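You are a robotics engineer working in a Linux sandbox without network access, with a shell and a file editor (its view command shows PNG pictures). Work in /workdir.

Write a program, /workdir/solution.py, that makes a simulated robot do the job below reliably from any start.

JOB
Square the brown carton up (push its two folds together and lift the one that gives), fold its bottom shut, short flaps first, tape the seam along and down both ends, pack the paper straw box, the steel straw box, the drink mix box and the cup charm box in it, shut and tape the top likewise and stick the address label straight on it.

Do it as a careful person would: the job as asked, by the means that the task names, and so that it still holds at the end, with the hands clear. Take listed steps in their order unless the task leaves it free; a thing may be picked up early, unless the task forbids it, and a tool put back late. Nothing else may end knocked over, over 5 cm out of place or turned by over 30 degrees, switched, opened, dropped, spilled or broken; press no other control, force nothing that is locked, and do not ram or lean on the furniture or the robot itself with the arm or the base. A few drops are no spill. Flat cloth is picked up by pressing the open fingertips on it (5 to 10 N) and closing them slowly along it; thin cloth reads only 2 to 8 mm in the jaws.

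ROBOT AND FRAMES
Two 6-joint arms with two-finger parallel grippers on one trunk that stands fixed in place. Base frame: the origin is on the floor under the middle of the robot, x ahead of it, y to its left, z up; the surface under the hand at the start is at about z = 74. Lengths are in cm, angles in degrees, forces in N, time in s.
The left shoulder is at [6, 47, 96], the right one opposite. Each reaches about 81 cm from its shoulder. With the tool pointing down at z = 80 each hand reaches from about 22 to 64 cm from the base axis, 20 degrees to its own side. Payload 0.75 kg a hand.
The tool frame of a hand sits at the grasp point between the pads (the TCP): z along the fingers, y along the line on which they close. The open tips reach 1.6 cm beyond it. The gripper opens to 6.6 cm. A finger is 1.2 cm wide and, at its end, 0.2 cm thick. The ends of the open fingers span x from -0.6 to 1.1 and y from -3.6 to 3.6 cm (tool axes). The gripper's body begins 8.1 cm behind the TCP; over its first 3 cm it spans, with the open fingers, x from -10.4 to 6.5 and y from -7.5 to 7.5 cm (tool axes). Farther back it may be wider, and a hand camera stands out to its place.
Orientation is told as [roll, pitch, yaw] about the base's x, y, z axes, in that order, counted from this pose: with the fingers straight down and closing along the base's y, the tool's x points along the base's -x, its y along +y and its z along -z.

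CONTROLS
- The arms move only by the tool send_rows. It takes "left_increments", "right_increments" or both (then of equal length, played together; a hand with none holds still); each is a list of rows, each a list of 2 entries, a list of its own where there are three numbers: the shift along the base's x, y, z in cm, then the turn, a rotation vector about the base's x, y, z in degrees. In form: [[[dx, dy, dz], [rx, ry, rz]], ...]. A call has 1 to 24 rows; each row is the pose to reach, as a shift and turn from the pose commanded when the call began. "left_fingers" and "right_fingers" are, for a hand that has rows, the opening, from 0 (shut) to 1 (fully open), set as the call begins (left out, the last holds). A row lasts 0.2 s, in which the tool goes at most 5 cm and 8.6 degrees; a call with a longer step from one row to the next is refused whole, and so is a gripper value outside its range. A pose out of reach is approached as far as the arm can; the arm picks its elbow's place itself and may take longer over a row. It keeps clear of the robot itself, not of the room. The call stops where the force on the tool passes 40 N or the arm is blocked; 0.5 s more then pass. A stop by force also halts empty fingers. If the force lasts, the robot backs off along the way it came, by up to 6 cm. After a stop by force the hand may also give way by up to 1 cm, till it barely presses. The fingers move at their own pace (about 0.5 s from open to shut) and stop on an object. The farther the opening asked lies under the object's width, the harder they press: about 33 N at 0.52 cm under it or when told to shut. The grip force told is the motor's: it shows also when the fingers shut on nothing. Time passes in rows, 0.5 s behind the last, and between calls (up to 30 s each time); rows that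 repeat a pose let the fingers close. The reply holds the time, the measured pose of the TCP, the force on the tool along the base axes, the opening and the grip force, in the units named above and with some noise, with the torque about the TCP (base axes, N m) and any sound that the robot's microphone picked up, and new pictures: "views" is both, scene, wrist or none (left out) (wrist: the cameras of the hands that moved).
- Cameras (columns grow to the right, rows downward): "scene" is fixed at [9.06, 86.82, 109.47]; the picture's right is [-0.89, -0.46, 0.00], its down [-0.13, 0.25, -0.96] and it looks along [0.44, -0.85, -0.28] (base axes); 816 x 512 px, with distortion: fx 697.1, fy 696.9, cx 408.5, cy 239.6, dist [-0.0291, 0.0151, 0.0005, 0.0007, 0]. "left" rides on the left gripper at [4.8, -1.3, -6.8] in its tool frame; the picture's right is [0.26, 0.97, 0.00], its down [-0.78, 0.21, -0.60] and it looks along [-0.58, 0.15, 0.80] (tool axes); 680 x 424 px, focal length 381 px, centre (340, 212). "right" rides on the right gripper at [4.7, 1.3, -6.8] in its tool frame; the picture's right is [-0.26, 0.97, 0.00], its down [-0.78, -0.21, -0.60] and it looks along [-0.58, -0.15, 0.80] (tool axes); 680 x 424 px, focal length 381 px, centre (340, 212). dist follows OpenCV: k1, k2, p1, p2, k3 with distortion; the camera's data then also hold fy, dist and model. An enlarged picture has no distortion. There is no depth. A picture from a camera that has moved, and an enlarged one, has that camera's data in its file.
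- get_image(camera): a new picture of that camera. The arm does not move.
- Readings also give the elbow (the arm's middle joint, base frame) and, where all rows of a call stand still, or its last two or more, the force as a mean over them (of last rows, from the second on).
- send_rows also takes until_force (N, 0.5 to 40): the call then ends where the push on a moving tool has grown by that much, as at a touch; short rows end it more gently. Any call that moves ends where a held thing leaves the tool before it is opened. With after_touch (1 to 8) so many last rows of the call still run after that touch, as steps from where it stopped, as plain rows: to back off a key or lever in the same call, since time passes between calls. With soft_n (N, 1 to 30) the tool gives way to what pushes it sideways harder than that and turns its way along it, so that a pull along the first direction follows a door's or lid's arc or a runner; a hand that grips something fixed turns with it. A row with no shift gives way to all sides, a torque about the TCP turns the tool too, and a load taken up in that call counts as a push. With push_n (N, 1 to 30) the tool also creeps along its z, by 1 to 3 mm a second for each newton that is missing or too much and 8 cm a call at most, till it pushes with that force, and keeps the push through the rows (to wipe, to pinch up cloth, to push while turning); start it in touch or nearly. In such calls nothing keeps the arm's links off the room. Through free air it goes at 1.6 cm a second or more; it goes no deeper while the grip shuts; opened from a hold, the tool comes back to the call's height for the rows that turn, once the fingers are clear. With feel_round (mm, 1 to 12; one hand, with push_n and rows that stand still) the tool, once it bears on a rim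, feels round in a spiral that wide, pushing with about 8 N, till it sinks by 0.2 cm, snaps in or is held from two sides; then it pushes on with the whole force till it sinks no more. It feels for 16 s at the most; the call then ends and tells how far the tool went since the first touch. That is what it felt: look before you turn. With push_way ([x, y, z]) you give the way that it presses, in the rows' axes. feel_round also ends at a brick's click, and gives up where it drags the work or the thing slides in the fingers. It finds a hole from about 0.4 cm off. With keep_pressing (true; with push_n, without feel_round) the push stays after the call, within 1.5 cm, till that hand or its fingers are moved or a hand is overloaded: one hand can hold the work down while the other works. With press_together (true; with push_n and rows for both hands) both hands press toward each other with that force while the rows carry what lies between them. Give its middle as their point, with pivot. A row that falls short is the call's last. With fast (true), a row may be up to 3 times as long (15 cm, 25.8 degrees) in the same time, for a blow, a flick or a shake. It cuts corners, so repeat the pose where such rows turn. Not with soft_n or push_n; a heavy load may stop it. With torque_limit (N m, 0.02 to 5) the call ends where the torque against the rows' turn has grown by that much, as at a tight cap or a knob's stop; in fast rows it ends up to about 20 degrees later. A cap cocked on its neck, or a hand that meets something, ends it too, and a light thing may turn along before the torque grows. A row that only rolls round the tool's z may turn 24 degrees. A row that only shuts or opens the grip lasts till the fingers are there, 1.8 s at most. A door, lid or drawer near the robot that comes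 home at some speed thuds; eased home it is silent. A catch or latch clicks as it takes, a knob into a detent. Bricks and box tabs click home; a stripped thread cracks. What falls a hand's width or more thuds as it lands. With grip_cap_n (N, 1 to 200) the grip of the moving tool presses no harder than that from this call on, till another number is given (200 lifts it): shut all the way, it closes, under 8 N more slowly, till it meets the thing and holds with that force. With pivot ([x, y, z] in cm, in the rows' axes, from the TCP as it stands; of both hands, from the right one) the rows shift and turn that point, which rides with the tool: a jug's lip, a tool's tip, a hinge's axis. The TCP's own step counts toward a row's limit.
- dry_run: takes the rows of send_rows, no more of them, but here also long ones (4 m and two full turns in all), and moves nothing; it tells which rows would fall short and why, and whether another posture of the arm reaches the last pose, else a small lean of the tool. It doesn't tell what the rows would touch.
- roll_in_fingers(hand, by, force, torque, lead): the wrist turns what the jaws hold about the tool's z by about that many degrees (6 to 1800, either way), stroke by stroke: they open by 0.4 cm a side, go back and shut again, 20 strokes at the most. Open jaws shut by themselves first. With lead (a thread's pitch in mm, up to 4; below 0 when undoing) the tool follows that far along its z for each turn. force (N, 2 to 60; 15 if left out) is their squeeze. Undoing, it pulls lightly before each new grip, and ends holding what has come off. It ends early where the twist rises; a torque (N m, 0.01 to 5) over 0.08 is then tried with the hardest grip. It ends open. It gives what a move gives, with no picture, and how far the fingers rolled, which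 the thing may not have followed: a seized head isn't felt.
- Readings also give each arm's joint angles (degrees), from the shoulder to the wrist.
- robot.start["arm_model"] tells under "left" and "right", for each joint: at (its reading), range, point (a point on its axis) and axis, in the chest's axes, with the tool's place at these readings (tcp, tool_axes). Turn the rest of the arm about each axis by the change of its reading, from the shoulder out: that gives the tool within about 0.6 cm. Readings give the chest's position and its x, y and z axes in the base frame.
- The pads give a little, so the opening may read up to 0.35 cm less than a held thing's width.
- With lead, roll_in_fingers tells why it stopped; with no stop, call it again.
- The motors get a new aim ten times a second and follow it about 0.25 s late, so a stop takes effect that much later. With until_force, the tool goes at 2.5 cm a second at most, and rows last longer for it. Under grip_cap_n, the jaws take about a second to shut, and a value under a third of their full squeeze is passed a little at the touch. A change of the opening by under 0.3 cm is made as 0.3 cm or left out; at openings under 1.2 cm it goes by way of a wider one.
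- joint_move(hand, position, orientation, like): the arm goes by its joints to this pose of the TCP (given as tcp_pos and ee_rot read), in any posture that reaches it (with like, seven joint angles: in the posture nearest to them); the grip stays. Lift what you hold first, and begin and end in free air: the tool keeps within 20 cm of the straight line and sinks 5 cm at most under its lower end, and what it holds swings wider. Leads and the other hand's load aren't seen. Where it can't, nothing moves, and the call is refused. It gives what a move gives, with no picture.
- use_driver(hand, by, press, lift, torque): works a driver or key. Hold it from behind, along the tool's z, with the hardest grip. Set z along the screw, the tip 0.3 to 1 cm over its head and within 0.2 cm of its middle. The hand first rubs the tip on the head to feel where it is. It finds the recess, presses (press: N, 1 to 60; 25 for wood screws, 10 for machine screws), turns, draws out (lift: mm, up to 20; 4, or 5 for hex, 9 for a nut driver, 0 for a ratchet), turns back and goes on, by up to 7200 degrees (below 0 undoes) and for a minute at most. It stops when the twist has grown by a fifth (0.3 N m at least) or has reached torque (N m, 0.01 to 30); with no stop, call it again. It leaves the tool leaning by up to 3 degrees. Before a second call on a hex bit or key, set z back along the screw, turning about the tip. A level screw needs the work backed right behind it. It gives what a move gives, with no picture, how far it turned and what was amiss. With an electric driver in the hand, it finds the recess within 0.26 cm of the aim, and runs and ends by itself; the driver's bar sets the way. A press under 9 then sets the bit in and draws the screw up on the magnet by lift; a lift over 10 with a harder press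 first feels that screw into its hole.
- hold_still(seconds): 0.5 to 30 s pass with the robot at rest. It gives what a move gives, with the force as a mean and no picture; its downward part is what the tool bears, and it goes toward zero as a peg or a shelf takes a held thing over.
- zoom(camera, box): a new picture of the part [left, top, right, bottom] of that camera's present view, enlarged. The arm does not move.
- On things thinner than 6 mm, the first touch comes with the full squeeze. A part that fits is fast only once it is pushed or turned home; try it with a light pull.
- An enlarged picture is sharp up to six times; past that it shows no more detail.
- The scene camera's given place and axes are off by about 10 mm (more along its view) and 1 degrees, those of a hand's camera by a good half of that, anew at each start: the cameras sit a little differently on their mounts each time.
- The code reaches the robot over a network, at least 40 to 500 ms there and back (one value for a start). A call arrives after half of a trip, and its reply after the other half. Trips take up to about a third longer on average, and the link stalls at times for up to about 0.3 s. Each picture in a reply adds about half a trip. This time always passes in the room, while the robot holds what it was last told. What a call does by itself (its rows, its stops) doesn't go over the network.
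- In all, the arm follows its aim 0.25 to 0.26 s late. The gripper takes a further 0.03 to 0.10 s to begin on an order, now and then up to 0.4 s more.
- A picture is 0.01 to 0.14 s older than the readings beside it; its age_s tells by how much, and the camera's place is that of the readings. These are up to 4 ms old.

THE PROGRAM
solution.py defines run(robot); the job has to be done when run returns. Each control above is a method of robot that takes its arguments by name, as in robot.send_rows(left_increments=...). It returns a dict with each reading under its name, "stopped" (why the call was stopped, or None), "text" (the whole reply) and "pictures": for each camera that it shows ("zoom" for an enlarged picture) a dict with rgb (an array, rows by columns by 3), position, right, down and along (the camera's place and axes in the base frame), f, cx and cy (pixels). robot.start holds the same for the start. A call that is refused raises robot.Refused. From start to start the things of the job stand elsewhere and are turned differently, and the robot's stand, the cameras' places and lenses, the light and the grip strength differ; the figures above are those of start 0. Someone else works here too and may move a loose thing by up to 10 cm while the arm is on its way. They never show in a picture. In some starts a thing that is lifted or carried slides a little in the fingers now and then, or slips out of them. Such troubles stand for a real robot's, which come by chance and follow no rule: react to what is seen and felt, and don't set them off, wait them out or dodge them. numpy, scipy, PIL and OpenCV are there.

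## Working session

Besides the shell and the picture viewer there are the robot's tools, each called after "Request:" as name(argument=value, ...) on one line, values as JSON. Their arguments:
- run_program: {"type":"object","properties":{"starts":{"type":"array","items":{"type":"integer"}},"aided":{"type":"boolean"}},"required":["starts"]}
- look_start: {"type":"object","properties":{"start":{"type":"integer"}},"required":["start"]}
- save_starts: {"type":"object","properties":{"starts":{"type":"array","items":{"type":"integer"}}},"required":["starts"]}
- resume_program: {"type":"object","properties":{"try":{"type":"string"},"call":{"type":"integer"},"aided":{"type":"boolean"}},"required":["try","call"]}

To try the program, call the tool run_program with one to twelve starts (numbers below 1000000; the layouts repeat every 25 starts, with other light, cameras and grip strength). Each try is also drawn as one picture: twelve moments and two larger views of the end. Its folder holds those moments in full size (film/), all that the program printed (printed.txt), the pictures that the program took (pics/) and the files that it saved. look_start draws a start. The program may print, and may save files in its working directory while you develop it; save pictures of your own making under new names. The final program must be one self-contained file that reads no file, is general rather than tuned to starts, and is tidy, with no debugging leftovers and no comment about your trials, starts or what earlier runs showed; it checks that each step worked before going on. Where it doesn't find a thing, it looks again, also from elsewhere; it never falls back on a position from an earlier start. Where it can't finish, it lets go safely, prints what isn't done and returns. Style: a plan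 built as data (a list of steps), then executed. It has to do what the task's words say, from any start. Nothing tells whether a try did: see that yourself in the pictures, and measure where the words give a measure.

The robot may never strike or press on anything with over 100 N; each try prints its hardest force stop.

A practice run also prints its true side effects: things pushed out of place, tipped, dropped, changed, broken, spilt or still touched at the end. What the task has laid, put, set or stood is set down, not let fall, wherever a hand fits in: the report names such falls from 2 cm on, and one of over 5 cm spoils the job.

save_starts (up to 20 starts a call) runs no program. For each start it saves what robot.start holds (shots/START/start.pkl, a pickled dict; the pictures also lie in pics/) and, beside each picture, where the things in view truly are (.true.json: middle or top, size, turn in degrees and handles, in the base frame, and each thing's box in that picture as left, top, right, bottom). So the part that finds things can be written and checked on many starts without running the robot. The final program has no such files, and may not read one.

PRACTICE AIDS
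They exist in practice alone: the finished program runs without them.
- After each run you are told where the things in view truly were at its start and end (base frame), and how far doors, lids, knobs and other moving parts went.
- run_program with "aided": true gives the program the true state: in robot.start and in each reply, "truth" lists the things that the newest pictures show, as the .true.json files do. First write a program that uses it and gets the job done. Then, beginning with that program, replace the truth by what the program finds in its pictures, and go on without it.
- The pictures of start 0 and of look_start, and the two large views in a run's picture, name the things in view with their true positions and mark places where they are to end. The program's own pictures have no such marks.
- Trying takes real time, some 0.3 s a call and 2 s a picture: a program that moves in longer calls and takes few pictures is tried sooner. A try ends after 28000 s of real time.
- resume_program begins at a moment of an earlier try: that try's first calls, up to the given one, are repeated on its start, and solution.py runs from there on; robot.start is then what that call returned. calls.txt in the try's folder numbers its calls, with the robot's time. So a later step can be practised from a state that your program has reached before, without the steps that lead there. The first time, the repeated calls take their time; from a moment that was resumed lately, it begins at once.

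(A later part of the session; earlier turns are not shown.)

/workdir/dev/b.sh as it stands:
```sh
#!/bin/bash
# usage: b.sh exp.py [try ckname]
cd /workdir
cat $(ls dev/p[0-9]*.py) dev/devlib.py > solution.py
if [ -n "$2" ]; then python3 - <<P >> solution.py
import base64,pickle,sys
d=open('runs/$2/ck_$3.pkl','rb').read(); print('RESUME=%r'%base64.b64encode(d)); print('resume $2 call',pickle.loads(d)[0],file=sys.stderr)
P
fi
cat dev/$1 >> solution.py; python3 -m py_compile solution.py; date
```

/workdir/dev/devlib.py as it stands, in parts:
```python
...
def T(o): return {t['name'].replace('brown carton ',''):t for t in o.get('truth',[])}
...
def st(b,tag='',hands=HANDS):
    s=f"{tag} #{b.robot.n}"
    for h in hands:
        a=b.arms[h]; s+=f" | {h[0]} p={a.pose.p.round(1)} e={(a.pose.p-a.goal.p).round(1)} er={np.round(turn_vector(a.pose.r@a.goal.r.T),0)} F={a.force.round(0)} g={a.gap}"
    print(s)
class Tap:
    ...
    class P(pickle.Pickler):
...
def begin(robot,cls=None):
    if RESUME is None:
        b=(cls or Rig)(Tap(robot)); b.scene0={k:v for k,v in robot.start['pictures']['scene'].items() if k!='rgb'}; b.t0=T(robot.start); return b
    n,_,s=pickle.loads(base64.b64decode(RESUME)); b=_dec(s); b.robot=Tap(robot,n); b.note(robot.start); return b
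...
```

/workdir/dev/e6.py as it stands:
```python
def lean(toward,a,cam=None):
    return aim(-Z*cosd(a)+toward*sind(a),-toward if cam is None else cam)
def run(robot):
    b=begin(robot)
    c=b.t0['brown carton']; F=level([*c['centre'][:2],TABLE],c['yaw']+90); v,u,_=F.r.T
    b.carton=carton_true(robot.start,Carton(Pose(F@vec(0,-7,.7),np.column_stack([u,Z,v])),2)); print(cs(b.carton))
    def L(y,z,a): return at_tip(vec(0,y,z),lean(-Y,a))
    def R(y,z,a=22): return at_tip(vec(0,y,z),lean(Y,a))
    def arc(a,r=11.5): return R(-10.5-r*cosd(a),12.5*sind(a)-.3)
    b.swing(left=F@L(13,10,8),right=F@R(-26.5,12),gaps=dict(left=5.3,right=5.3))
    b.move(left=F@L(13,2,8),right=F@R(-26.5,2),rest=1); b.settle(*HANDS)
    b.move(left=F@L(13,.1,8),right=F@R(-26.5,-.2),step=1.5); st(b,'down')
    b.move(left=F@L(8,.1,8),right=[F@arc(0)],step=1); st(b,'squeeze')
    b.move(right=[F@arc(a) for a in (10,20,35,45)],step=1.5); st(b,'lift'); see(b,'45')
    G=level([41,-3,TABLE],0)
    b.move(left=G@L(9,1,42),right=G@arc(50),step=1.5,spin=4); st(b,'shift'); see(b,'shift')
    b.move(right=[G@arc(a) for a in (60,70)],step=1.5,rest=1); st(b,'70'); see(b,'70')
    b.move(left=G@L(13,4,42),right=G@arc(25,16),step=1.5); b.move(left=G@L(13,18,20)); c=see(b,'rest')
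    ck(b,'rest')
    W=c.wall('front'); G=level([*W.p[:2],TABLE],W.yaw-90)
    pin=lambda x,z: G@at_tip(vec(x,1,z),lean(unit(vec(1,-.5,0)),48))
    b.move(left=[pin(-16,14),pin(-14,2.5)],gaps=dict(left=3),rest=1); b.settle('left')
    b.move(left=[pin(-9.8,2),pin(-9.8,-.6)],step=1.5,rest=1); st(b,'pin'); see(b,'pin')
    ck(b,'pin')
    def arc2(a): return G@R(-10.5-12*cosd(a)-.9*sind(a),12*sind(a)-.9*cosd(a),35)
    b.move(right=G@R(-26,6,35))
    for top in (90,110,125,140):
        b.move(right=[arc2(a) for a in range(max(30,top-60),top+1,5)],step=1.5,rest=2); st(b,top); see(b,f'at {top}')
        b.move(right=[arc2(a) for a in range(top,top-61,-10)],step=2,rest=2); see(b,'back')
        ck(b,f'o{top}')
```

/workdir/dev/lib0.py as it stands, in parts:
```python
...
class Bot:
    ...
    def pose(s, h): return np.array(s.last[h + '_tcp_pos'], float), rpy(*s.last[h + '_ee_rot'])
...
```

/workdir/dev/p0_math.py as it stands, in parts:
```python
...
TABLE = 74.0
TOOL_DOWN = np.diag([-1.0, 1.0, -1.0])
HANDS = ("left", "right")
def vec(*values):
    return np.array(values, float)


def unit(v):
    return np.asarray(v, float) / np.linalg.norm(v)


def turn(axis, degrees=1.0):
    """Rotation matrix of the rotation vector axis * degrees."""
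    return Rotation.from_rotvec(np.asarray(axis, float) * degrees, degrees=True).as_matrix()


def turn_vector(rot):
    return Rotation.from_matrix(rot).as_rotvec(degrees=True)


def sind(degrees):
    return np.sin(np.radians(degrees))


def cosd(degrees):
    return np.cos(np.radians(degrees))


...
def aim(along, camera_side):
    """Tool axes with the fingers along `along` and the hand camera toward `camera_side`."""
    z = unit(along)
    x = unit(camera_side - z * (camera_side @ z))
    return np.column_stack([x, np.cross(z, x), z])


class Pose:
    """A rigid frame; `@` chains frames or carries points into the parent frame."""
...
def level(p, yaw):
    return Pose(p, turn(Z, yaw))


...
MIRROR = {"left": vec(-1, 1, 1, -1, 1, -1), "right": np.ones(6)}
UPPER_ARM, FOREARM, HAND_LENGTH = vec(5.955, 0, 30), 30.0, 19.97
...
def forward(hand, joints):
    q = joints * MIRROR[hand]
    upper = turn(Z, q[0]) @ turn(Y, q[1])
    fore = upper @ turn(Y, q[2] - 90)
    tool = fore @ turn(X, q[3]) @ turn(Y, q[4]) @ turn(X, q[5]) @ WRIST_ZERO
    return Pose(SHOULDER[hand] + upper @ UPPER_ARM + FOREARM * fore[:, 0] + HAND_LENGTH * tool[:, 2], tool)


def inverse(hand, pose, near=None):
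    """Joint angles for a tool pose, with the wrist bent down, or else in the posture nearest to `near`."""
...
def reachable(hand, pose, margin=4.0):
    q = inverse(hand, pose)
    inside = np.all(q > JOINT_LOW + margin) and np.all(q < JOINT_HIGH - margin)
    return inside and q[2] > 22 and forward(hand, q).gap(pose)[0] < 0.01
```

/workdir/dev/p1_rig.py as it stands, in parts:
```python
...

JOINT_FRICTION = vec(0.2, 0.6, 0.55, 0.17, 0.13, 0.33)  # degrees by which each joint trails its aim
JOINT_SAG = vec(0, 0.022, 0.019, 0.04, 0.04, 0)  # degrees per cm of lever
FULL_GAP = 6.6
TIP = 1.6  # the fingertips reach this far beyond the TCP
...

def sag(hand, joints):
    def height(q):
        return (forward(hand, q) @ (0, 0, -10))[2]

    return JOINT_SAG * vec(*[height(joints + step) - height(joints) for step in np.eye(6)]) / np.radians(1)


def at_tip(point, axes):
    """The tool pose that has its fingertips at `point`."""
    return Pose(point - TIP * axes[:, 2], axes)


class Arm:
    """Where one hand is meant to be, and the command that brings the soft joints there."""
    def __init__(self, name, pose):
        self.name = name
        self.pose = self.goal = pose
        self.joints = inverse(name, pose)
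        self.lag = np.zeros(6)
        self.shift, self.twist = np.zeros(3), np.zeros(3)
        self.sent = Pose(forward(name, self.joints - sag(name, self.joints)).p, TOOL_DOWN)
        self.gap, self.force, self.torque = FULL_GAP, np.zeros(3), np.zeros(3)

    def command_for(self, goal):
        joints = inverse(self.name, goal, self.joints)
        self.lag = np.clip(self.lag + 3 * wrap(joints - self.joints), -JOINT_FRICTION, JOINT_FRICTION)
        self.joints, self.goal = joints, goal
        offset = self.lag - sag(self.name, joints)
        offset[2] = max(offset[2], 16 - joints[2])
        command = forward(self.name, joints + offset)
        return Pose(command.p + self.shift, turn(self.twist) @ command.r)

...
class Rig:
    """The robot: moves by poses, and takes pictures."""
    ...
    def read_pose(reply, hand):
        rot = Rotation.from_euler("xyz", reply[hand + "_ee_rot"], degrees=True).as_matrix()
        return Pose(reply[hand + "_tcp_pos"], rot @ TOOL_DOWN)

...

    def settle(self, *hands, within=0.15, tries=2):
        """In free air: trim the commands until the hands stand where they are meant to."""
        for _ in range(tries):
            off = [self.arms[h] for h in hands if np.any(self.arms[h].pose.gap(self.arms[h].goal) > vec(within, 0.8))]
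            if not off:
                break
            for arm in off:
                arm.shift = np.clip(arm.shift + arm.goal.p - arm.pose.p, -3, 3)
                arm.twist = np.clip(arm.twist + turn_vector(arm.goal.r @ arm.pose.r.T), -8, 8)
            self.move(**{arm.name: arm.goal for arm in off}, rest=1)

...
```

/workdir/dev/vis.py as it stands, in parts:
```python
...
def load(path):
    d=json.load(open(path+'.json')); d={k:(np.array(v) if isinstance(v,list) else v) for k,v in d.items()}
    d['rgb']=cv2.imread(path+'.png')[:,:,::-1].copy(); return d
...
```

View /workdir/m.png

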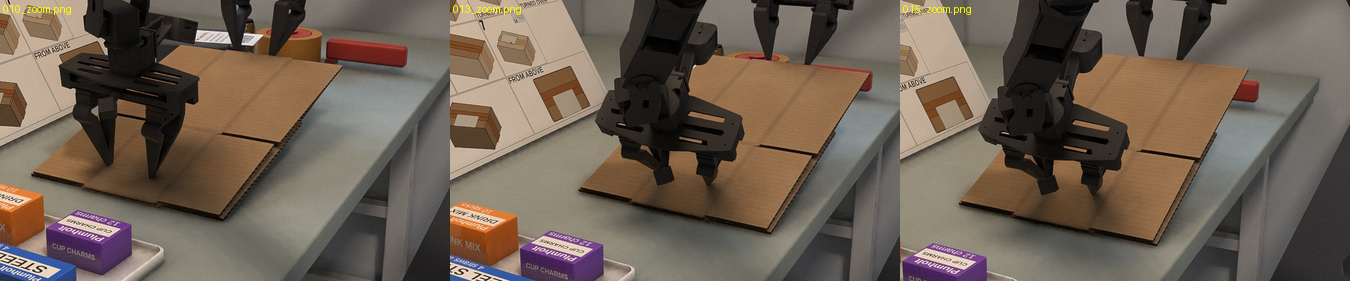

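```bash
cd /workdir && cat > dev/fitj.py <<'E'
import pickle,glob
exec(open('dev/p0_math.py').read()); exec(open('dev/p1_rig.py').read())
np.set_printoptions(precision=3,suppress=True,linewidth=200)
def levers(h,q):
    # gravity lever of three points: elbow, wrist, tool
    def hs(q):
        qq=q*MIRROR[h]; up=turn(Z,qq[0])@turn(Y,qq[1]); P=forward(h,q)
        return np.array([(up@UPPER_ARM)[2],(P@(0,0,-HAND_LENGTH))[2],P.p[2]])
    return np.array([hs(q+e*.1)-hs(q) for e in np.eye(6)])/np.radians(.1)
for f in sorted(glob.glob('runs/010*/log.pkl')):
    log=pickle.load(open(f,'rb'))
    for h in HANDS:
        Qc=[];Qm=[];K=[]
        for k,c,r in log:
            qm=np.delete(r[h+'_joint angles'],2); pm=Rig.read_pose(r,h)
            Qm.append(np.r_[inverse(h,pm,qm)]); Qc.append(inverse(h,Pose(*c[h]),qm)); K.append(k)
        Qc,Qm,K=map(np.array,(Qc,Qm,K)); d=np.diff(Qm,axis=0); E=(Qc-Qm)[1:]; L=np.array([levers(h,q) for q in Qm[1:]])
        print(f[5:16],h)
        for j in range(6):
            m=np.abs(d[:,j])>.4
            A=np.c_[np.sign(d[:,j]),L[:,j,:],np.ones(len(d))][m]
            if j==0: A[:,1:4]=0
            x=np.linalg.lstsq(A.T@A+1e-3*np.eye(5),A.T@E[m,j],rcond=None)[0]; res=E[m,j]-A@x
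            odd=(K[1:][m]%2==1)
            print('  j',j,m.sum(),x,'rms rest',res[odd].std().round(3),'norest',res[~odd].std().round(3),'rest bias',(res*A[:,0])[odd].mean().round(3),'vs size',np.corrcoef(res*A[:,0],np.abs(d[m,j]))[0,1].round(2))
E
python3 dev/fitj.py
```

```text
010_start3/ left
  j 0 50 [0.203 0.    0.    0.    0.436] rms rest 0.188 norest 0.161 rest bias -0.002 vs size -0.23
  j 1 53 [ 0.47   0.053 -0.07   0.041 -1.093] rms rest 0.393 norest 0.564 rest bias 0.056 vs size -0.14
  j 2 55 [ 0.31   0.     0.448 -0.019 12.938] rms rest 0.63 norest 0.755 rest bias -0.006 vs size -0.08
  j 3 61 [ 0.21  -0.     0.    -0.031 -0.811] rms rest 0.307 norest 0.361 rest bias -0.008 vs size -0.01
  j 4 63 [ 0.149  0.    -0.     0.076 -0.676] rms rest 0.632 norest 0.727 rest bias 0.081 vs size -0.08
  j 5 62 [ 0.28  0.   -0.   -0.    0.43] rms rest 0.412 norest 0.411 rest bias -0.087 vs size -0.02
010_start3/ right
  j 0 56 [0.204 0.    0.    0.    0.286] rms rest 0.381 norest 0.433 rest bias -0.069 vs size -0.14
  j 1 53 [  0.618   0.513  -0.436   0.002 -12.922] rms rest 0.743 norest 0.513 rest bias -0.066 vs size 0.08
  j 2 64 [ 0.094 -0.     1.177  0.151 40.581] rms rest 1.334 norest 1.278 rest bias -0.004 vs size -0.04
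  j 3 63 [ 0.132 -0.     0.     0.029 -1.011] rms rest 0.538 norest 0.565 rest bias -0.075 vs size 0.04
  j 4 64 [ 0.104 -0.    -0.    -0.145 -1.204] rms rest 1.373 norest 1.032 rest bias -0.171 vs size -0.03
  j 5 62 [ 0.169 -0.     0.     0.     1.268] rms rest 1.004 norest 0.856 rest bias -0.053 vs size 0.15
010_start31 left
  j 0 51 [0.259 0.    0.    0.    0.42 ] rms rest 0.282 norest 0.31 rest bias -0.003 vs size -0.17
  j 1 55 [ 0.519  0.177 -0.205  0.057 -4.255] rms rest 0.314 norest 0.469 rest bias 0.079 vs size -0.24
  j 2 58 [ 0.355 -0.     0.632 -0.041 17.333] rms rest 0.51 norest 0.669 rest bias 0.037 vs size -0.24
  j 3 62 [ 0.277 -0.    -0.    -0.115 -0.399] rms rest 0.415 norest 0.487 rest bias -0.002 vs size -0.1
  j 4 65 [ 0.162 -0.    -0.     0.075 -0.231] rms rest 0.51 norest 0.615 rest bias 0.104 vs size -0.1
  j 5 63 [0.307 0.    0.    0.    0.48 ] rms rest 0.466 norest 0.528 rest bias -0.102 vs size -0.24
010_start31 right
  j 0 55 [0.259 0.    0.    0.    0.256] rms rest 0.256 norest 0.268 rest bias -0.047 vs size -0.3
  j 1 55 [ 0.634 -0.001  0.023  0.017  1.217] rms rest 0.228 norest 0.434 rest bias -0.01 vs size 0.2
  j 2 64 [ 0.575 -0.     0.103  0.034  4.034] rms rest 0.381 norest 0.706 rest bias 0.036 vs size 0.11
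  j 3 63 [ 0.251 -0.     0.    -0.076 -0.039] rms rest 0.457 norest 0.53 rest bias -0.12 vs size -0.13
  j 4 65 [ 0.216  0.     0.    -0.028 -0.01 ] rms rest 0.325 norest 0.444 rest bias 0.008 vs size 0.06
  j 5 62 [ 0.359 -0.     0.    -0.     0.16 ] rms rest 0.379 norest 0.432 rest bias -0.06 vs size -0.12
010_start57 left
  j 0 51 [0.199 0.    0.    0.    0.471] rms rest 0.19 norest 0.211 rest bias -0.0 vs size -0.26
  j 1 53 [ 0.459  0.146 -0.162  0.043 -3.826] rms rest 0.511 norest 0.705 rest bias 0.093 vs size -0.14
  j 2 59 [ 0.269  0.     0.681 -0.037 19.65 ] rms rest 0.831 norest 0.994 rest bias -0.04 vs size -0.19
  j 3 62 [ 0.16  -0.    -0.     0.017 -1.051] rms rest 0.283 norest 0.321 rest bias 0.001 vs size -0.0
  j 4 61 [ 0.196 -0.     0.     0.12  -1.124] rms rest 0.729 norest 0.828 rest bias 0.115 vs size -0.14
  j 5 62 [ 0.426  0.    -0.    -0.     0.459] rms rest 0.43 norest 0.468 rest bias -0.08 vs size 0.02
010_start57 right
  j 0 56 [0.113 0.    0.    0.    0.148] rms rest 0.448 norest 0.441 rest bias -0.054 vs size -0.01
  j 1 56 [  0.633   0.488  -0.402  -0.017 -12.643] rms rest 0.691 norest 0.5 rest bias -0.048 vs size 0.08
  j 2 64 [ 0.149  0.     1.019  0.174 36.777] rms rest 1.455 norest 1.294 rest bias 0.011 vs size -0.04
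  j 3 64 [ 0.077 -0.    -0.     0.021 -1.043] rms rest 0.524 norest 0.588 rest bias -0.073 vs size 0.04
  j 4 64 [ 0.085 -0.    -0.    -0.154 -1.261] rms rest 1.459 norest 1.056 rest bias -0.185 vs size -0.03
  j 5 59 [ 0.265  0.    -0.    -0.     1.199] rms rest 0.951 norest 0.739 rest bias -0.036 vs size 0.15
```

```bash
cd /workdir && python3 - <<'E'
s=open('dev/fitj.py').read()
s=s.replace("        Qc=[];Qm=[];K=[]\n","""        Qc=[];Qm=[];K=[]
        S=int(f.split('start')[1].split('/')[0]); import os
        if not os.path.exists(f'shots/{S}/start.pkl'): continue
        m0=Rig.read_pose(pickle.load(open(f'shots/{S}/start.pkl','rb')),h); s0=Arm(h,m0).sent
""").replace("inverse(h,Pose(*c[h]),qm)","inverse(h,Pose(c[h][0]+s0.p-m0.p,c[h][1]@m0.r.T@s0.r),qm)").replace("A=np.c_[np.sign(d[:,j]),L[:,j,:],np.ones(len(d))][m]","A=np.c_[np.sign(d[:,j]),L[:,j,:]*[j==1,j in(1,2),1],np.ones(len(d))][m]")
s=s.replace("(0,0,-HAND_LENGTH))[2],P.p[2]","(0,0,-HAND_LENGTH))[2],P.p[2]").replace("/np.radians(.1)","/np.radians(.1)*-1")
open('dev/fitj.py','w').write(s)
E
python3 dev/fitj.py
```

```text
010_start3/ left
  j 0 50 [ 0.197  0.     0.     0.    -0.08 ] rms rest 0.109 norest 0.159 rest bias -0.005 vs size 0.04
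  j 1 53 [ 0.492 -0.058  0.015 -0.017  0.017] rms rest 0.535 norest 0.662 rest bias 0.055 vs size -0.04
  j 2 55 [ 0.01   0.    -0.537 -0.034 19.458] rms rest 0.924 norest 0.959 rest bias -0.134 vs size 0.0
  j 3 61 [ 0.126  0.    -0.    -0.125 -0.017] rms rest 0.258 norest 0.268 rest bias -0.017 vs size 0.24
  j 4 63 [ 0.045  0.     0.     0.004 -3.026] rms rest 0.418 norest 0.431 rest bias -0.107 vs size -0.03
  j 5 62 [ 0.479  0.     0.    -0.    -0.506] rms rest 0.706 norest 0.733 rest bias 0.028 vs size 0.44
010_start3/ right
  j 0 56 [ 0.21   0.     0.     0.    -0.288] rms rest 0.407 norest 0.415 rest bias -0.039 vs size -0.06
  j 1 53 [ 0.572 -0.444  0.375 -0.05  -9.122] rms rest 0.935 norest 0.586 rest bias -0.032 vs size 0.12
  j 2 64 [-0.092 -0.    -1.444 -0.118 49.59 ] rms rest 1.823 norest 1.839 rest bias 0.051 vs size -0.08
  j 3 63 [ 0.178 -0.    -0.    -0.059  0.294] rms rest 0.634 norest 0.616 rest bias -0.061 vs size 0.06
  j 4 64 [ 0.065  0.     0.     0.043 -3.122] rms rest 1.489 norest 1.117 rest bias -0.168 vs size -0.12
  j 5 62 [ 0.294 -0.     0.    -0.     0.429] rms rest 1.034 norest 0.95 rest bias 0.013 vs size 0.15
```

```bash
cd /workdir && cat > dev/e7.py <<'E'
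def run(robot):
    b=begin(robot); rng=np.random.default_rng(1); log=[]
    for k in range(72):
        new={}
        for h in HANDS:
            s=1 if h=='left' else -1; a=b.arms[h]
            while True:
                if k%4==0:
                    al=rng.uniform(5,70); d=turn(Z,rng.uniform(-40,40))@(-s*Y)
                    t=Pose([rng.uniform(36,52),s*rng.uniform(12,30),rng.uniform(93,104)],aim(-Z*cosd(al)+d*sind(al),-d)@turn(Z,rng.uniform(-60,60)))
                else: t=Pose(a.goal.p+rng.normal(size=3)*(2,1,.5)[k%4-1],turn(rng.normal(size=3)*(4,2,0)[k%4-1])@a.goal.r)
                if reachable(h,t,10) and inverse(h,t)[4]>20 and inverse(h,t)[2]>35: break
            new[h]=t
        (b.swing if k%4==0 else b.move)(**new,rest=2*(k//4%2))
        log.append({h:(inverse(h,a.sent,a.read_joints),inverse(h,a.pose,a.read_joints),inverse(h,a.goal,a.read_joints),a.pose.p-a.goal.p,a.read_joints) for h,a in b.arms.items()})
    pickle.dump(log,open('log.pkl','wb'))
E
dev/b.sh e7.py
```

```text
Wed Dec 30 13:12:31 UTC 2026
```

Request:
run_program(starts=[0,37])

```text
start 0: the program ran to its end; ended at 131 s after 73 calls; force stops 0; side effects: none; picture: runs/022_start0/film.png
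truly, at the start (base frame, cm): brown carton middle [49.2, 4.8, 74.2], turned -95.0 degrees; paper straw box middle [52.5, 44.5, 76.0], turned -4.0 degrees; brown carton inside top [45.0, 5.1, 81.3], turned -95.0 degrees; steel straw box middle [52.0, 37.3, 75.6], turned -4.0 degrees; drink mix box middle [56.7, 29.6, 76.2], turned -4.0 degrees; cup charm box middle [46.3, 30.3, 75.9], turned -4.0 degrees; address label middle [59.3, -26.8, 81.5], turned -80.0 degrees; brown carton back bottom flap middle [39.7, -8.4, 75.1], turned to 0.0 degrees (shut 90.0, open 0.0); brown carton right bottom flap middle [39.8, -12.0, 74.4], turned to -0.0 degrees (shut 90.0, open 0.0); brown carton front bottom flap middle [40.8, 5.5, 74.2], turned to 0.0 degrees (shut 90.0, open 0.0); brown carton left bottom flap middle [41.5, 9.0, 74.8], turned to 0.0 degrees (shut 90.0, open 0.0); white goods tray middle [52.0, 37.2, 74.6], turned -94.0 degrees; brown carton back wall middle [48.0, -9.1, 75.1], turned to 178.0 degrees (shut 90.0, open 0.0); brown carton left wall middle [49.5, 8.3, 74.8], turned to 2.0 degrees (shut 90.0, open 0.0); brown carton back top flap middle [56.4, -9.9, 75.1], turned to 0.0 degrees (shut 90.0, open 0.0); brown carton front top flap middle [57.5, 4.1, 74.2], turned to 0.0 degrees (shut 90.0, open 0.0)
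truly, at the end (base frame, cm): brown carton middle [49.2, 4.8, 74.2], turned -95.0 degrees; paper straw box middle [52.5, 44.5, 76.0], turned -4.0 degrees; brown carton inside top [45.0, 5.1, 81.3], turned -95.0 degrees; steel straw box middle [52.0, 37.3, 75.6], turned -4.0 degrees; drink mix box middle [56.7, 29.6, 76.2], turned -4.0 degrees; cup charm box middle [46.3, 30.3, 75.9], turned -4.0 degrees; address label middle [59.3, -26.8, 81.5], turned -80.0 degrees; brown carton back bottom flap middle [39.7, -8.4, 75.1], turned to 0.0 degrees (shut 90.0, open 0.0); brown carton right bottom flap middle [39.8, -12.0, 74.4], turned to -0.0 degrees (shut 90.0, open 0.0); brown carton back wall middle [48.0, -9.1, 75.1], turned to 178.0 degrees (shut 90.0, open 0.0); brown carton front bottom flap middle [40.8, 5.5, 74.2], turned to 0.0 degrees (shut 90.0, open 0.0); brown carton left bottom flap middle [41.5, 9.0, 74.8], turned to 0.0 degrees (shut 90.0, open 0.0); brown carton back top flap middle [56.4, -9.9, 75.1], turned to 0.0 degrees (shut 90.0, open 0.0); white goods tray middle [52.0, 37.2, 74.6], turned -94.0 degrees; brown carton left wall middle [49.5, 8.3, 74.8], turned to 2.0 degrees (shut 90.0, open 0.0); brown carton front top flap middle [57.5, 4.1, 74.2], turned to 0.0 degrees (shut 90.0, open 0.0)
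truly, parts that move: brown carton back bottom flap turns from 90 (shut) to 0 (open) degrees: 0 at the start, 0 to 0 on the way, 0 at the end; brown carton right bottom flap turns from 90 (shut) to 0 (open) degrees: -0 at the start, -0 to -0 on the way, -0 at the end; brown carton front bottom flap turns from 90 (shut) to 0 (open) degrees: 0 at the start, 0 to 0 on the way, 0 at the end; brown carton left bottom flap turns from 90 (shut) to 0 (open) degrees: 0 at the start, 0 to 0 on the way, 0 at the end; brown carton back wall turns from 90 (shut) to 0 (open) degrees: 178 at the start, 178 to 178 on the way, 178 at the end; brown carton left wall turns from 90 (shut) to 0 (open) degrees: 2 at the start, 2 to 2 on the way, 2 at the end; brown carton back top flap turns from 90 (shut) to 0 (open) degrees: 0 at the start, 0 to 0 on the way, 0 at the end; brown carton front top flap turns from 90 (shut) to 0 (open) degrees: 0 at the start, 0 to 0 on the way, 0 at the end

start 37: the program ran to its end; ended at 146 s after 72 calls; force stops 0; side effects: none; picture: runs/022_start37/film.png
truly, at the start (base frame, cm): brown carton middle [48.4, -11.0, 74.2], turned -85.0 degrees; paper straw box middle [51.0, 30.1, 76.0], turned -5.0 degrees; brown carton inside top [44.2, -11.4, 81.3], turned -85.0 degrees; steel straw box middle [50.3, 22.9, 75.6], turned -5.0 degrees; drink mix box middle [54.8, 15.0, 76.2], turned -5.0 degrees; cup charm box middle [44.5, 16.0, 75.9], turned -5.0 degrees; address label middle [56.3, -41.9, 81.5], turned -81.0 degrees; brown carton back bottom flap middle [41.4, -25.8, 75.1], turned to 0.0 degrees (shut 90.0, open 0.0); brown carton front bottom flap middle [40.0, -11.8, 74.2], turned to 0.0 degrees (shut 90.0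, open 0.0); brown carton left bottom flap middle [40.1, -8.3, 74.8], turned to 0.0 degrees (shut 90.0, open 0.0); brown carton back wall middle [49.7, -25.0, 75.1], turned to 178.0 degrees (shut 90.0, open 0.0); brown carton left wall middle [48.1, -7.6, 74.8], turned to 2.0 degrees (shut 90.0, open 0.0); brown carton left top flap middle [56.0, -6.8, 74.8], turned to 0.0 degrees (shut 90.0, open 0.0); white goods tray middle [50.3, 22.8, 74.6], turned -95.0 degrees; brown carton back top flap middle [58.1, -24.2, 75.1], turned to 0.0 degrees (shut 90.0, open 0.0); brown carton front top flap middle [56.7, -10.3, 74.2], turned to 0.0 degrees (shut 90.0, open 0.0)
truly, at the end (base frame, cm): brown carton middle [48.4, -11.0, 74.2], turned -85.0 degrees; paper straw box middle [51.0, 30.1, 76.0], turned -5.0 degrees; brown carton inside top [44.2, -11.4, 81.3], turned -85.0 degrees; steel straw box middle [50.3, 22.9, 75.6], turned -5.0 degrees; drink mix box middle [54.8, 15.0, 76.2], turned -5.0 degrees; cup charm box middle [44.5, 16.0, 75.9], turned -5.0 degrees; address label middle [56.3, -41.9, 81.5], turned -81.0 degrees; brown carton left bottom flap middle [40.1, -8.3, 74.8], turned to 0.0 degrees (shut 90.0, open 0.0); brown carton front bottom flap middle [40.0, -11.8, 74.2], turned to 0.0 degrees (shut 90.0, open 0.0); brown carton left wall middle [48.1, -7.6, 74.8], turned to 2.0 degrees (shut 90.0, open 0.0); brown carton back bottom flap middle [41.4, -25.8, 75.1], turned to 0.0 degrees (shut 90.0, open 0.0); brown carton back wall middle [49.7, -25.0, 75.1], turned to 178.0 degrees (shut 90.0, open 0.0); brown carton left top flap middle [56.0, -6.8, 74.8], turned to 0.0 degrees (shut 90.0, open 0.0); brown carton front top flap middle [56.7, -10.3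, 74.2], turned to 0.0 degrees (shut 90.0, open 0.0); white goods tray middle [50.3, 22.8, 74.6], turned -95.0 degrees; brown carton back top flap middle [58.1, -24.2, 75.1], turned to 0.0 degrees (shut 90.0, open 0.0)
truly, parts that move: brown carton back bottom flap turns from 90 (shut) to 0 (open) degrees: 0 at the start, 0 to 0 on the way, 0 at the end; brown carton front bottom flap turns from 90 (shut) to 0 (open) degrees: 0 at the start, 0 to 0 on the way, 0 at the end; brown carton left bottom flap turns from 90 (shut) to 0 (open) degrees: 0 at the start, 0 to 0 on the way, 0 at the end; brown carton back wall turns from 90 (shut) to 0 (open) degrees: 178 at the start, 178 to 178 on the way, 178 at the end; brown carton left wall turns from 90 (shut) to 0 (open) degrees: 2 at the start, 2 to 2 on the way, 2 at the end; brown carton left top flap turns from 90 (shut) to 0 (open) degrees: 0 at the start, 0 to 0 on the way, 0 at the end; brown carton back top flap turns from 90 (shut) to 0 (open) degrees: 0 at the start, 0 to 0 on the way, 0 at the end; brown carton front top flap turns from 90 (shut) to 0 (open) degrees: 0 at the start, 0 to 0 on the way, 0 at the end
```

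```bash
cd /workdir && cat > dev/fitj.py <<'E'
import pickle,glob
exec(open('dev/p0_math.py').read()); exec(open('dev/p1_rig.py').read())
np.set_printoptions(precision=3,suppress=True,linewidth=200)
def levers(h,q):
    def hs(q):
        qq=q*MIRROR[h]; up=turn(Z,qq[0])@turn(Y,qq[1]); P=forward(h,q)
        return np.array([(up@UPPER_ARM)[2],(P@(0,0,-HAND_LENGTH))[2],P.p[2]-(P@(0,0,-HAND_LENGTH))[2],P.r[2,0]])
    return np.array([hs(q+e*.1)-hs(q) for e in np.eye(6)])/np.radians(.1)
for f in sorted(glob.glob('runs/022*/log.pkl')):
    log=pickle.load(open(f,'rb'))
    for h in HANDS:
        Qc,Qm,Qg,e,Qr=[np.array([l[h][i] for l in log]) for i in range(5)]; K=np.arange(len(log))
        d=np.diff(Qm,axis=0); E=(Qc-Qm)[1:]; L=np.array([levers(h,q) for q in Qm[1:]])
        print(f[5:16],h,'err mean',e.mean(0),'std',e.std(0),'ik-read',(Qm-Qr).std(0).round(2))
        for j in range(6):
            m=np.abs(d[:,j])>.3
            A=np.c_[np.sign(d[:,j]),L[:,j,:]*[j==1,j in(1,2),j>0 and j<5,j>2],np.ones(len(d))][m]
            x=np.linalg.lstsq(A.T@A+1e-3*np.eye(6),A.T@E[m,j],rcond=None)[0]; res=E[m,j]-A@x
            odd=(K[1:][m]//4%2==1)
            print('  j',j,m.sum(),x,'rms rest',res[odd].std().round(2),'norest',res[~odd].std().round(2),'vs size',np.corrcoef(res*A[:,0],np.log(np.abs(d[m,j])))[0,1].round(2))
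E
python3 dev/fitj.py
```

```text
022_start0/ left err mean [-0.281  0.183 -0.915] std [0.23  0.109 0.445] ik-read [0.04 0.05 0.06 0.04 0.06 0.06]
  j 0 62 [ 0.24   0.     0.     0.     0.    -0.018] rms rest 0.09 norest 0.11 vs size -0.18
  j 1 62 [ 0.703 -0.202  0.251 -0.005  0.     7.357] rms rest 0.16 norest 0.25 vs size 0.22
  j 2 69 [ 0.406 -0.    -0.282  0.005  0.    -6.486] rms rest 0.33 norest 0.4 vs size 0.03
  j 3 54 [ 0.399  0.     0.    -0.097  2.628  3.446] rms rest 1.09 norest 0.57 vs size -0.06
  j 4 63 [ 0.128 -0.    -0.     0.092 -0.29  -1.977] rms rest 0.59 norest 0.32 vs size -0.29
  j 5 66 [ 0.409 -0.    -0.    -0.    -0.184 -1.684] rms rest 1.07 norest 0.6 vs size 0.16
022_start0/ right err mean [-0.34  -0.286 -0.015] std [0.209 0.141 0.412] ik-read [0.03 0.04 0.06 0.05 0.07 0.05]
  j 0 54 [0.203 0.    0.    0.    0.    0.048] rms rest 0.1 norest 0.12 vs size -0.21
  j 1 60 [ 0.705 -0.355  0.413  0.029  0.    12.821] rms rest 0.2 norest 0.2 vs size 0.04
  j 2 70 [  0.431  -0.     -0.462  -0.041   0.    -10.961] rms rest 0.39 norest 0.33 vs size -0.09
  j 3 54 [0.178 0.    0.    0.087 2.09  1.313] rms rest 0.89 norest 0.76 vs size 0.16
  j 4 69 [ 0.093  0.    -0.     0.217  0.282 -3.339] rms rest 0.64 norest 0.81 vs size -0.16
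  j 5 66 [ 0.375  0.     0.    -0.    -0.234 -2.007] rms rest 1.64 norest 1.04 vs size 0.15
022_start37 left err mean [-0.408  0.319 -0.417] std [0.231 0.12  0.455] ik-read [0.03 0.04 0.07 0.05 0.06 0.05]
  j 0 58 [0.255 0.    0.    0.    0.    0.102] rms rest 0.11 norest 0.09 vs size -0.06
  j 1 63 [ 0.679 -0.303  0.357  0.006  0.    11.098] rms rest 0.31 norest 0.32 vs size 0.24
  j 2 67 [  0.483   0.     -0.445  -0.023   0.    -11.074] rms rest 0.54 norest 0.58 vs size 0.18
  j 3 52 [ 0.252  0.     0.    -0.12   3.358  4.423] rms rest 1.58 norest 0.6 vs size 0.2
  j 4 65 [ 0.145  0.     0.     0.137 -0.34  -2.523] rms rest 0.75 norest 0.3 vs size -0.3
  j 5 68 [ 0.209 -0.     0.     0.     0.233 -2.171] rms rest 1.51 norest 0.74 vs size 0.17
022_start37 right err mean [-0.343 -0.234 -0.626] std [0.199 0.144 0.405] ik-read [0.04 0.04 0.06 0.05 0.06 0.05]
  j 0 54 [0.23  0.    0.    0.    0.    0.005] rms rest 0.11 norest 0.1 vs size -0.16
  j 1 64 [ 0.725 -0.222  0.267  0.014  0.     8.092] rms rest 0.18 norest 0.17 vs size 0.01
  j 2 70 [ 0.457  0.    -0.285 -0.015  0.    -6.647] rms rest 0.33 norest 0.26 vs size -0.17
  j 3 58 [0.227 0.    0.    0.059 1.305 0.816] rms rest 0.72 norest 0.54 vs size 0.11
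  j 4 65 [ 0.112 -0.     0.     0.158  0.299 -2.354] rms rest 0.5 norest 0.67 vs size -0.29
  j 5 65 [ 0.379 -0.    -0.     0.    -0.053 -1.553] rms rest 1.22 norest 0.69 vs size 0.14
```

```bash
cd /workdir && cat > dev/fitj2.py <<'E'
import pickle,glob
exec(open('dev/p0_math.py').read()); exec(open('dev/p1_rig.py').read())
np.set_printoptions(precision=2,suppress=True,linewidth=200)
log=pickle.load(open('runs/022_start0/log.pkl','rb'))
for k,l in enumerate(log[:36]):
    qc,qm,qg,e,qr=l['left']; print(k,'e',e,'rot',turn_vector(forward('left',qm).r@forward('left',qg).r.T).round(1),'qc-qm',(qc-qm).round(1),'q',qm.round(0))
E
python3 dev/fitj2.py; head -5 runs/022_start0/printed.txt
```

```text
0 e [-0.65  0.17 -0.14] rot [ 1.   2.6 -0.4] qc-qm [-0.2  0.2  1.8  3.  -2.9 -3.6] q [ 18. -11. 129.  36.  38. -51.]
1 e [-0.58  0.24 -0.08] rot [ 0.9  2.1 -0.2] qc-qm [ 0.3  0.3  1.6  2.1 -2.6 -2.3] q [ 20. -13. 132.  33.  36. -49.]
2 e [-0.61  0.21 -0.02] rot [ 1.4  2.2 -0.3] qc-qm [-0.1  0.3  1.9  3.3 -3.1 -3.6] q [ 27. -16. 135.  30.  34. -40.]
3 e [-0.51  0.25  0.2 ] rot [ 1.   1.8 -0.5] qc-qm [ 0.3  1.2  0.8  2.2 -3.1 -2.1] q [ 28. -16. 135.  29.  33. -38.]
4 e [-0.26 -0.01 -1.15] rot [ 1.5  2.7 -0.6] qc-qm [-0.3  0.4  0.8  2.4 -1.2 -3.3] q [ 22.  16.  97.  64.  50. -52.]
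5 e [-0.32  0.17 -1.18] rot [1.4 2.8 0. ] qc-qm [-0.2  0.8  1.1  2.  -0.4 -3.3] q [ 19.  18. 100.  73.  52. -62.]
6 e [-0.45  0.03 -1.41] rot [ 1.5  3.4 -0. ] qc-qm [-0.4 -0.6  0.9  1.5 -0.5 -2.7] q [ 19.  18. 100.  69.  55. -62.]
7 e [-0.23  0.07 -1.02] rot [ 1.5  2.5 -0.4] qc-qm [-0.3  0.6  0.6  1.8 -0.7 -3.1] q [ 18.  18.  99.  69.  56. -63.]
8 e [-0.28  0.13 -0.71] rot [ 1.2  2.8 -0.2] qc-qm [-0.3  0.4  0.8  0.6 -1.6 -2.4] q [  12.   23.   87.   47.   77. -145.]
9 e [-0.27  0.18 -0.93] rot [ 1.1  2.8 -0.5] qc-qm [-0.2  0.1  1.1  0.7 -2.1 -1.3] q [  11.   29.   81.   47.   75. -143.]
10 e [-0.52  0.23 -1.13] rot [ 1.1  2.9 -0. ] qc-qm [ 0.2  0.6 -0.1  0.2 -1.1 -1. ] q [  13.   37.   72.   46.   79. -139.]
11 e [-0.5   0.15 -1.52] rot [ 1.2  3.2 -0.4] qc-qm [-0.2 -1.3  1.4  0.6 -1.6 -1.7] q [  13.   37.   72.   46.   79. -139.]
12 e [ 0.06  0.15 -1.38] rot [ 2.   2.6 -0.2] qc-qm [ 0.2 -2.1  2.4  0.3 -2.5 -1. ] q [ 26.  37.  52.  30.  89. -42.]
13 e [-0.02  0.12 -1.55] rot [1.7 2.8 0. ] qc-qm [-0.2 -0.9  2.2  0.2 -2.1 -1. ] q [ 26.  43.  43.  31.  92. -37.]
14 e [-0.18  0.35 -1.73] rot [ 2.   3.2 -0. ] qc-qm [ 0.3 -0.9  2.9  0.  -2.7 -1.6] q [ 26.  44.  45.  29.  91. -40.]
15 e [-0.15  0.3  -1.59] rot [ 1.8  2.8 -0. ] qc-qm [ 0.3 -0.6  1.7 -0.  -2.1 -0.8] q [ 26.  46.  42.  29.  92. -40.]
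16 e [-0.1   0.07 -1.26] rot [1.4 3.  0.1] qc-qm [-0.4 -1.4  1.9  0.8 -1.5 -2.1] q [  14.   23.   77.   41.   82. -118.]
17 e [ 0.07  0.2  -1.2 ] rot [ 1.4  2.8 -0. ] qc-qm [ 0.3 -1.5  2.1  0.8 -1.7 -1.9] q [  14.   20.   80.   44.   82. -122.]
18 e [-0.04  0.16 -1.09] rot [ 1.3  3.2 -0.1] qc-qm [-0.2 -1.6  2.2  0.8 -2.  -2.2] q [  14.   19.   82.   44.   82. -124.]
19 e [-0.01 -0.01 -0.93] rot [ 1.3  2.9 -0.3] qc-qm [ 0.  -1.5  1.5  0.7 -2.1 -1.5] q [  15.   19.   82.   44.   81. -123.]
20 e [-0.38  0.32 -1.42] rot [1.8 2.9 0. ] qc-qm [ 0.3 -0.6  1.1  2.3 -1.1 -2.6] q [  27.   17.  100.   61.   45. -111.]
21 e [-0.36  0.19 -1.24] rot [ 1.9  2.5 -0.3] qc-qm [ 0.2 -0.6  1.4  3.2 -1.1 -3.8] q [  29.   12.  107.   65.   39. -115.]
22 e [-0.38  0.27 -1.24] rot [ 2.   2.5 -0.3] qc-qm [ 0.2 -0.2  1.4  5.3 -1.  -5.8] q [  33.   12.  109.   69.   27. -117.]
23 e [-0.38  0.19 -1.19] rot [ 1.8  2.4 -0.1] qc-qm [-0.1  0.9  0.2  4.5 -0.6 -4.8] q [  33.   13.  108.   69.   27. -118.]
24 e [-0.12  0.09 -0.56] rot [1.7 2.4 0.2] qc-qm [-0.3  0.4  0.6  0.1 -1.1 -1.8] q [  22.   24.   87.   52.   89. -119.]
25 e [-0.14  0.16 -0.63] rot [ 1.5  2.5 -0.4] qc-qm [ 0.2 -1.1  1.9  0.1 -1.9 -1.2] q [  24.   21.   90.   47.   87. -115.]
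26 e [-0.07  0.2  -0.49] rot [ 1.7  2.2 -0. ] qc-qm [ 0.2  0.4  0.7  0.6 -1.3 -2.3] q [  24.   23.   89.   51.   88. -115.]
27 e [-0.07  0.19 -0.74] rot [ 1.7  2.3 -0.2] qc-qm [ 0.2 -0.8  0.7  0.6 -1.3 -1.3] q [  24.   23.   89.   51.   88. -115.]
28 e [-0.01  0.2  -1.16] rot [ 1.9  2.6 -0.4] qc-qm [ 0.3 -1.5  1.4  0.9 -2.3 -1.2] q [ 25.  18.  85.  38.  68. -51.]
29 e [-0.21  0.17 -1.  ] rot [ 1.9  2.7 -0.3] qc-qm [ 0.1 -1.2  2.1  0.8 -2.2 -1.2] q [ 27.   9.  94.  33.  65. -45.]
30 e [-0.04  0.16 -0.85] rot [ 1.6  2.6 -0.2] qc-qm [ 0.3 -1.3  1.3  0.4 -2.4 -0.9] q [ 28.   7.  93.  30.  64. -43.]
31 e [-0.15  0.21 -0.92] rot [ 1.9  2.9 -0.1] qc-qm [ 0.3 -1.3  2.3  0.6 -2.4 -1.2] q [ 29.   6.  94.  30.  65. -42.]
32 e [-0.29  0.04 -0.26] rot [ 0.8  2.5 -0. ] qc-qm [-0.3  1.2  1.   0.8 -0.5 -2.8] q [  3.  15. 113.  70.  81. -97.]
33 e [-0.24  0.01 -0.34] rot [ 1.   2.1 -0.3] qc-qm [ 0.   1.1  0.   0.3 -0.5 -1.6] q [  7.  25. 102.  70.  88. -91.]
34 e [-0.18  0.06 -0.44] rot [ 0.9  2.2 -0.4] qc-qm [ 0.2  0.9  0.1  0.6 -0.8 -1.6] q [  8.  27. 101.  73.  87. -90.]
35 e [-0.3  -0.07 -0.42] rot [ 0.7  2.5 -0.4] qc-qm [-0.4  1.  -0.1  0.  -0.5 -1.6] q [  8.  28. 100.  73.  88. -90.]
```

```bash
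cd /workdir && python3 - <<'E'
s=open('dev/fitj.py').read()
s=s.replace("        d=np.diff(Qm","""        S=int(f.split('start')[1].split('/')[0])
        if S!=0: continue
        m0=Rig.read_pose(pickle.load(open(f'shots/{S}/start.pkl','rb')),h); q0=inverse(h,m0); old=forward(h,q0-sag(h,q0)).p; new=forward(h,q0+sag(h,q0))
        print('start',old-m0.p,new.p-m0.p,turn_vector(new.r@TOOL_DOWN.T))
        Qc=np.array([inverse(h,forward(h,q)+new.p-old,q) for q in Qc])
        d=np.diff(Qm""").replace("[j==1,j in(1,2),j>0 and j<5,j>2]","[0,j in(1,2),j>0 and j<5,j>2]").replace("np.ones(len(d))][m]","np.zeros(len(d))][m]")
open('dev/fitj3.py','w').write(s)
E
python3 dev/fitj3.py
```

```text
start [-0.047  0.02  -0.764] [ 0.031 -0.014  0.769] [-0.096 -0.236 -0.104]
022_start0/ left err mean [-0.281  0.183 -0.915] std [0.23  0.109 0.445] ik-read [0.04 0.05 0.06 0.04 0.06 0.06]
  j 0 62 [0.234 0.    0.    0.    0.    0.   ] rms rest 0.09 norest 0.11 vs size -0.21
  j 1 62 [ 0.713 -0.     0.025  0.002  0.     0.   ] rms rest 0.21 norest 0.2 vs size 0.1
  j 2 69 [0.502 0.    0.027 0.002 0.    0.   ] rms rest 0.26 norest 0.29 vs size 0.11
  j 3 54 [ 0.179 -0.     0.     0.012 -0.006  0.   ] rms rest 0.23 norest 0.23 vs size 0.08
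  j 4 63 [ 0.147  0.    -0.     0.018  0.308  0.   ] rms rest 0.21 norest 0.27 vs size 0.09
  j 5 66 [0.379 0.    0.    0.    0.289 0.   ] rms rest 0.2 norest 0.24 vs size -0.03
start [-0.002 -0.006 -1.195] [-0.013 -0.021  1.198] [ 0.334 -0.159  0.507]
022_start0/ right err mean [-0.34  -0.286 -0.015] std [0.209 0.141 0.412] ik-read [0.03 0.04 0.06 0.05 0.07 0.05]
  j 0 54 [0.206 0.    0.    0.    0.    0.   ] rms rest 0.1 norest 0.12 vs size -0.15
  j 1 60 [ 0.678  0.     0.027 -0.003  0.     0.   ] rms rest 0.16 norest 0.15 vs size 0.11
  j 2 70 [0.417 0.    0.02  0.018 0.    0.   ] rms rest 0.25 norest 0.19 vs size 0.04
  j 3 54 [ 0.188 -0.     0.     0.016 -0.084  0.   ] rms rest 0.2 norest 0.25 vs size 0.34
  j 4 69 [ 0.128 -0.     0.     0.021  0.247  0.   ] rms rest 0.18 norest 0.18 vs size -0.14
  j 5 66 [0.412 0.    0.    0.    0.413 0.   ] rms rest 0.22 norest 0.2 vs size -0.06
```

```bash
cd /workdir && python3 - <<'E'
s=open('dev/p1_rig.py').read()
a=s.index('JOINT_FRICTION ='); b=s.index('FULL_GAP =')
s=s[:a]+'''JOINT_FRICTION = vec(0.23, 0.68, 0.46, 0.18, 0.14, 0.39)  # degrees by which each joint trails its aim
JOINT_SAG = np.array([[0, 0.026, 0.024, 0, 0, 0],  # degrees per cm of lever: of the wrist,
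                      [0, 0, 0.01, 0.014, 0.02, 0],  # of the hand's length
                      [0, 0, 0, 0, 0.28, 0.35]])  # and of the tool's x axis
'''+s[b:]
a=s.index('def sag('); b=s.index('def at_tip')
s=s[:a]+'''def sag(hand, joints):
    """The angles by which the aims have to lead for the arm to bear its own weight."""
    def heights(q):
        pose = forward(hand, q)
        return vec(pose.p[2] - HAND_LENGTH * pose.r[2, 2], HAND_LENGTH * pose.r[2, 2], pose.r[2, 0])

    levers = (np.array([heights(joints + step) for step in np.eye(6)]) - heights(joints)) / np.radians(1)
    return (JOINT_SAG * levers.T).sum(axis=0)


'''+s[b:]
s=s.replace("self.joints - sag(name, self.joints)","self.joints + sag(name, self.joints)").replace("self.lag - sag(","self.lag + sag(")
s=s.replace("""                arm.shift = np.clip(arm.shift + arm.goal.p - arm.pose.p, -3, 3)
                arm.twist = np.clip(arm.twist + turn_vector(arm.goal.r @ arm.pose.r.T), -8, 8)
""","""                arm.shift = np.clip(arm.shift + 0.8 * (arm.goal.p - arm.pose.p), -3, 3)
                arm.twist = np.clip(arm.twist + 0.8 * turn_vector(arm.goal.r @ arm.pose.r.T), -8, 8)
                arm.joints = inverse(arm.name, arm.pose, arm.joints)
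""").replace("within=0.15, tries=2","within=0.2, tries=2")
open('dev/p1_rig.py','w').write(s)
s=open('dev/e6.py').read()
s=s.replace("left=F@L(13,.1,8),right=F@R(-26.5,-.2)","left=F@L(13,-.5,8),right=F@R(-26.5,-.3)").replace("left=F@L(8,.1,8)","left=F@L(8,-.5,8)").replace("G@L(9,1,42)","G@L(9,.5,42)")
s=s.replace("b.settle(*HANDS)\n","st(b,'pre'); b.settle(*HANDS); st(b,'settled')\n")
s=s.replace("lean(unit(vec(1,-.5,0)),48)","lean(unit(vec(1,-.7,0)),45)").replace("pin(-16,14),pin(-14,2.5)","pin(-14,14),pin(-13,2.5)").replace("G=level([41,-3,TABLE],0)","G=level([43,-3,TABLE],0)")
open('dev/e6.py','w').write(s)
E
dev/b.sh e6.py
```

```text
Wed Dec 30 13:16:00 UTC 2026
```

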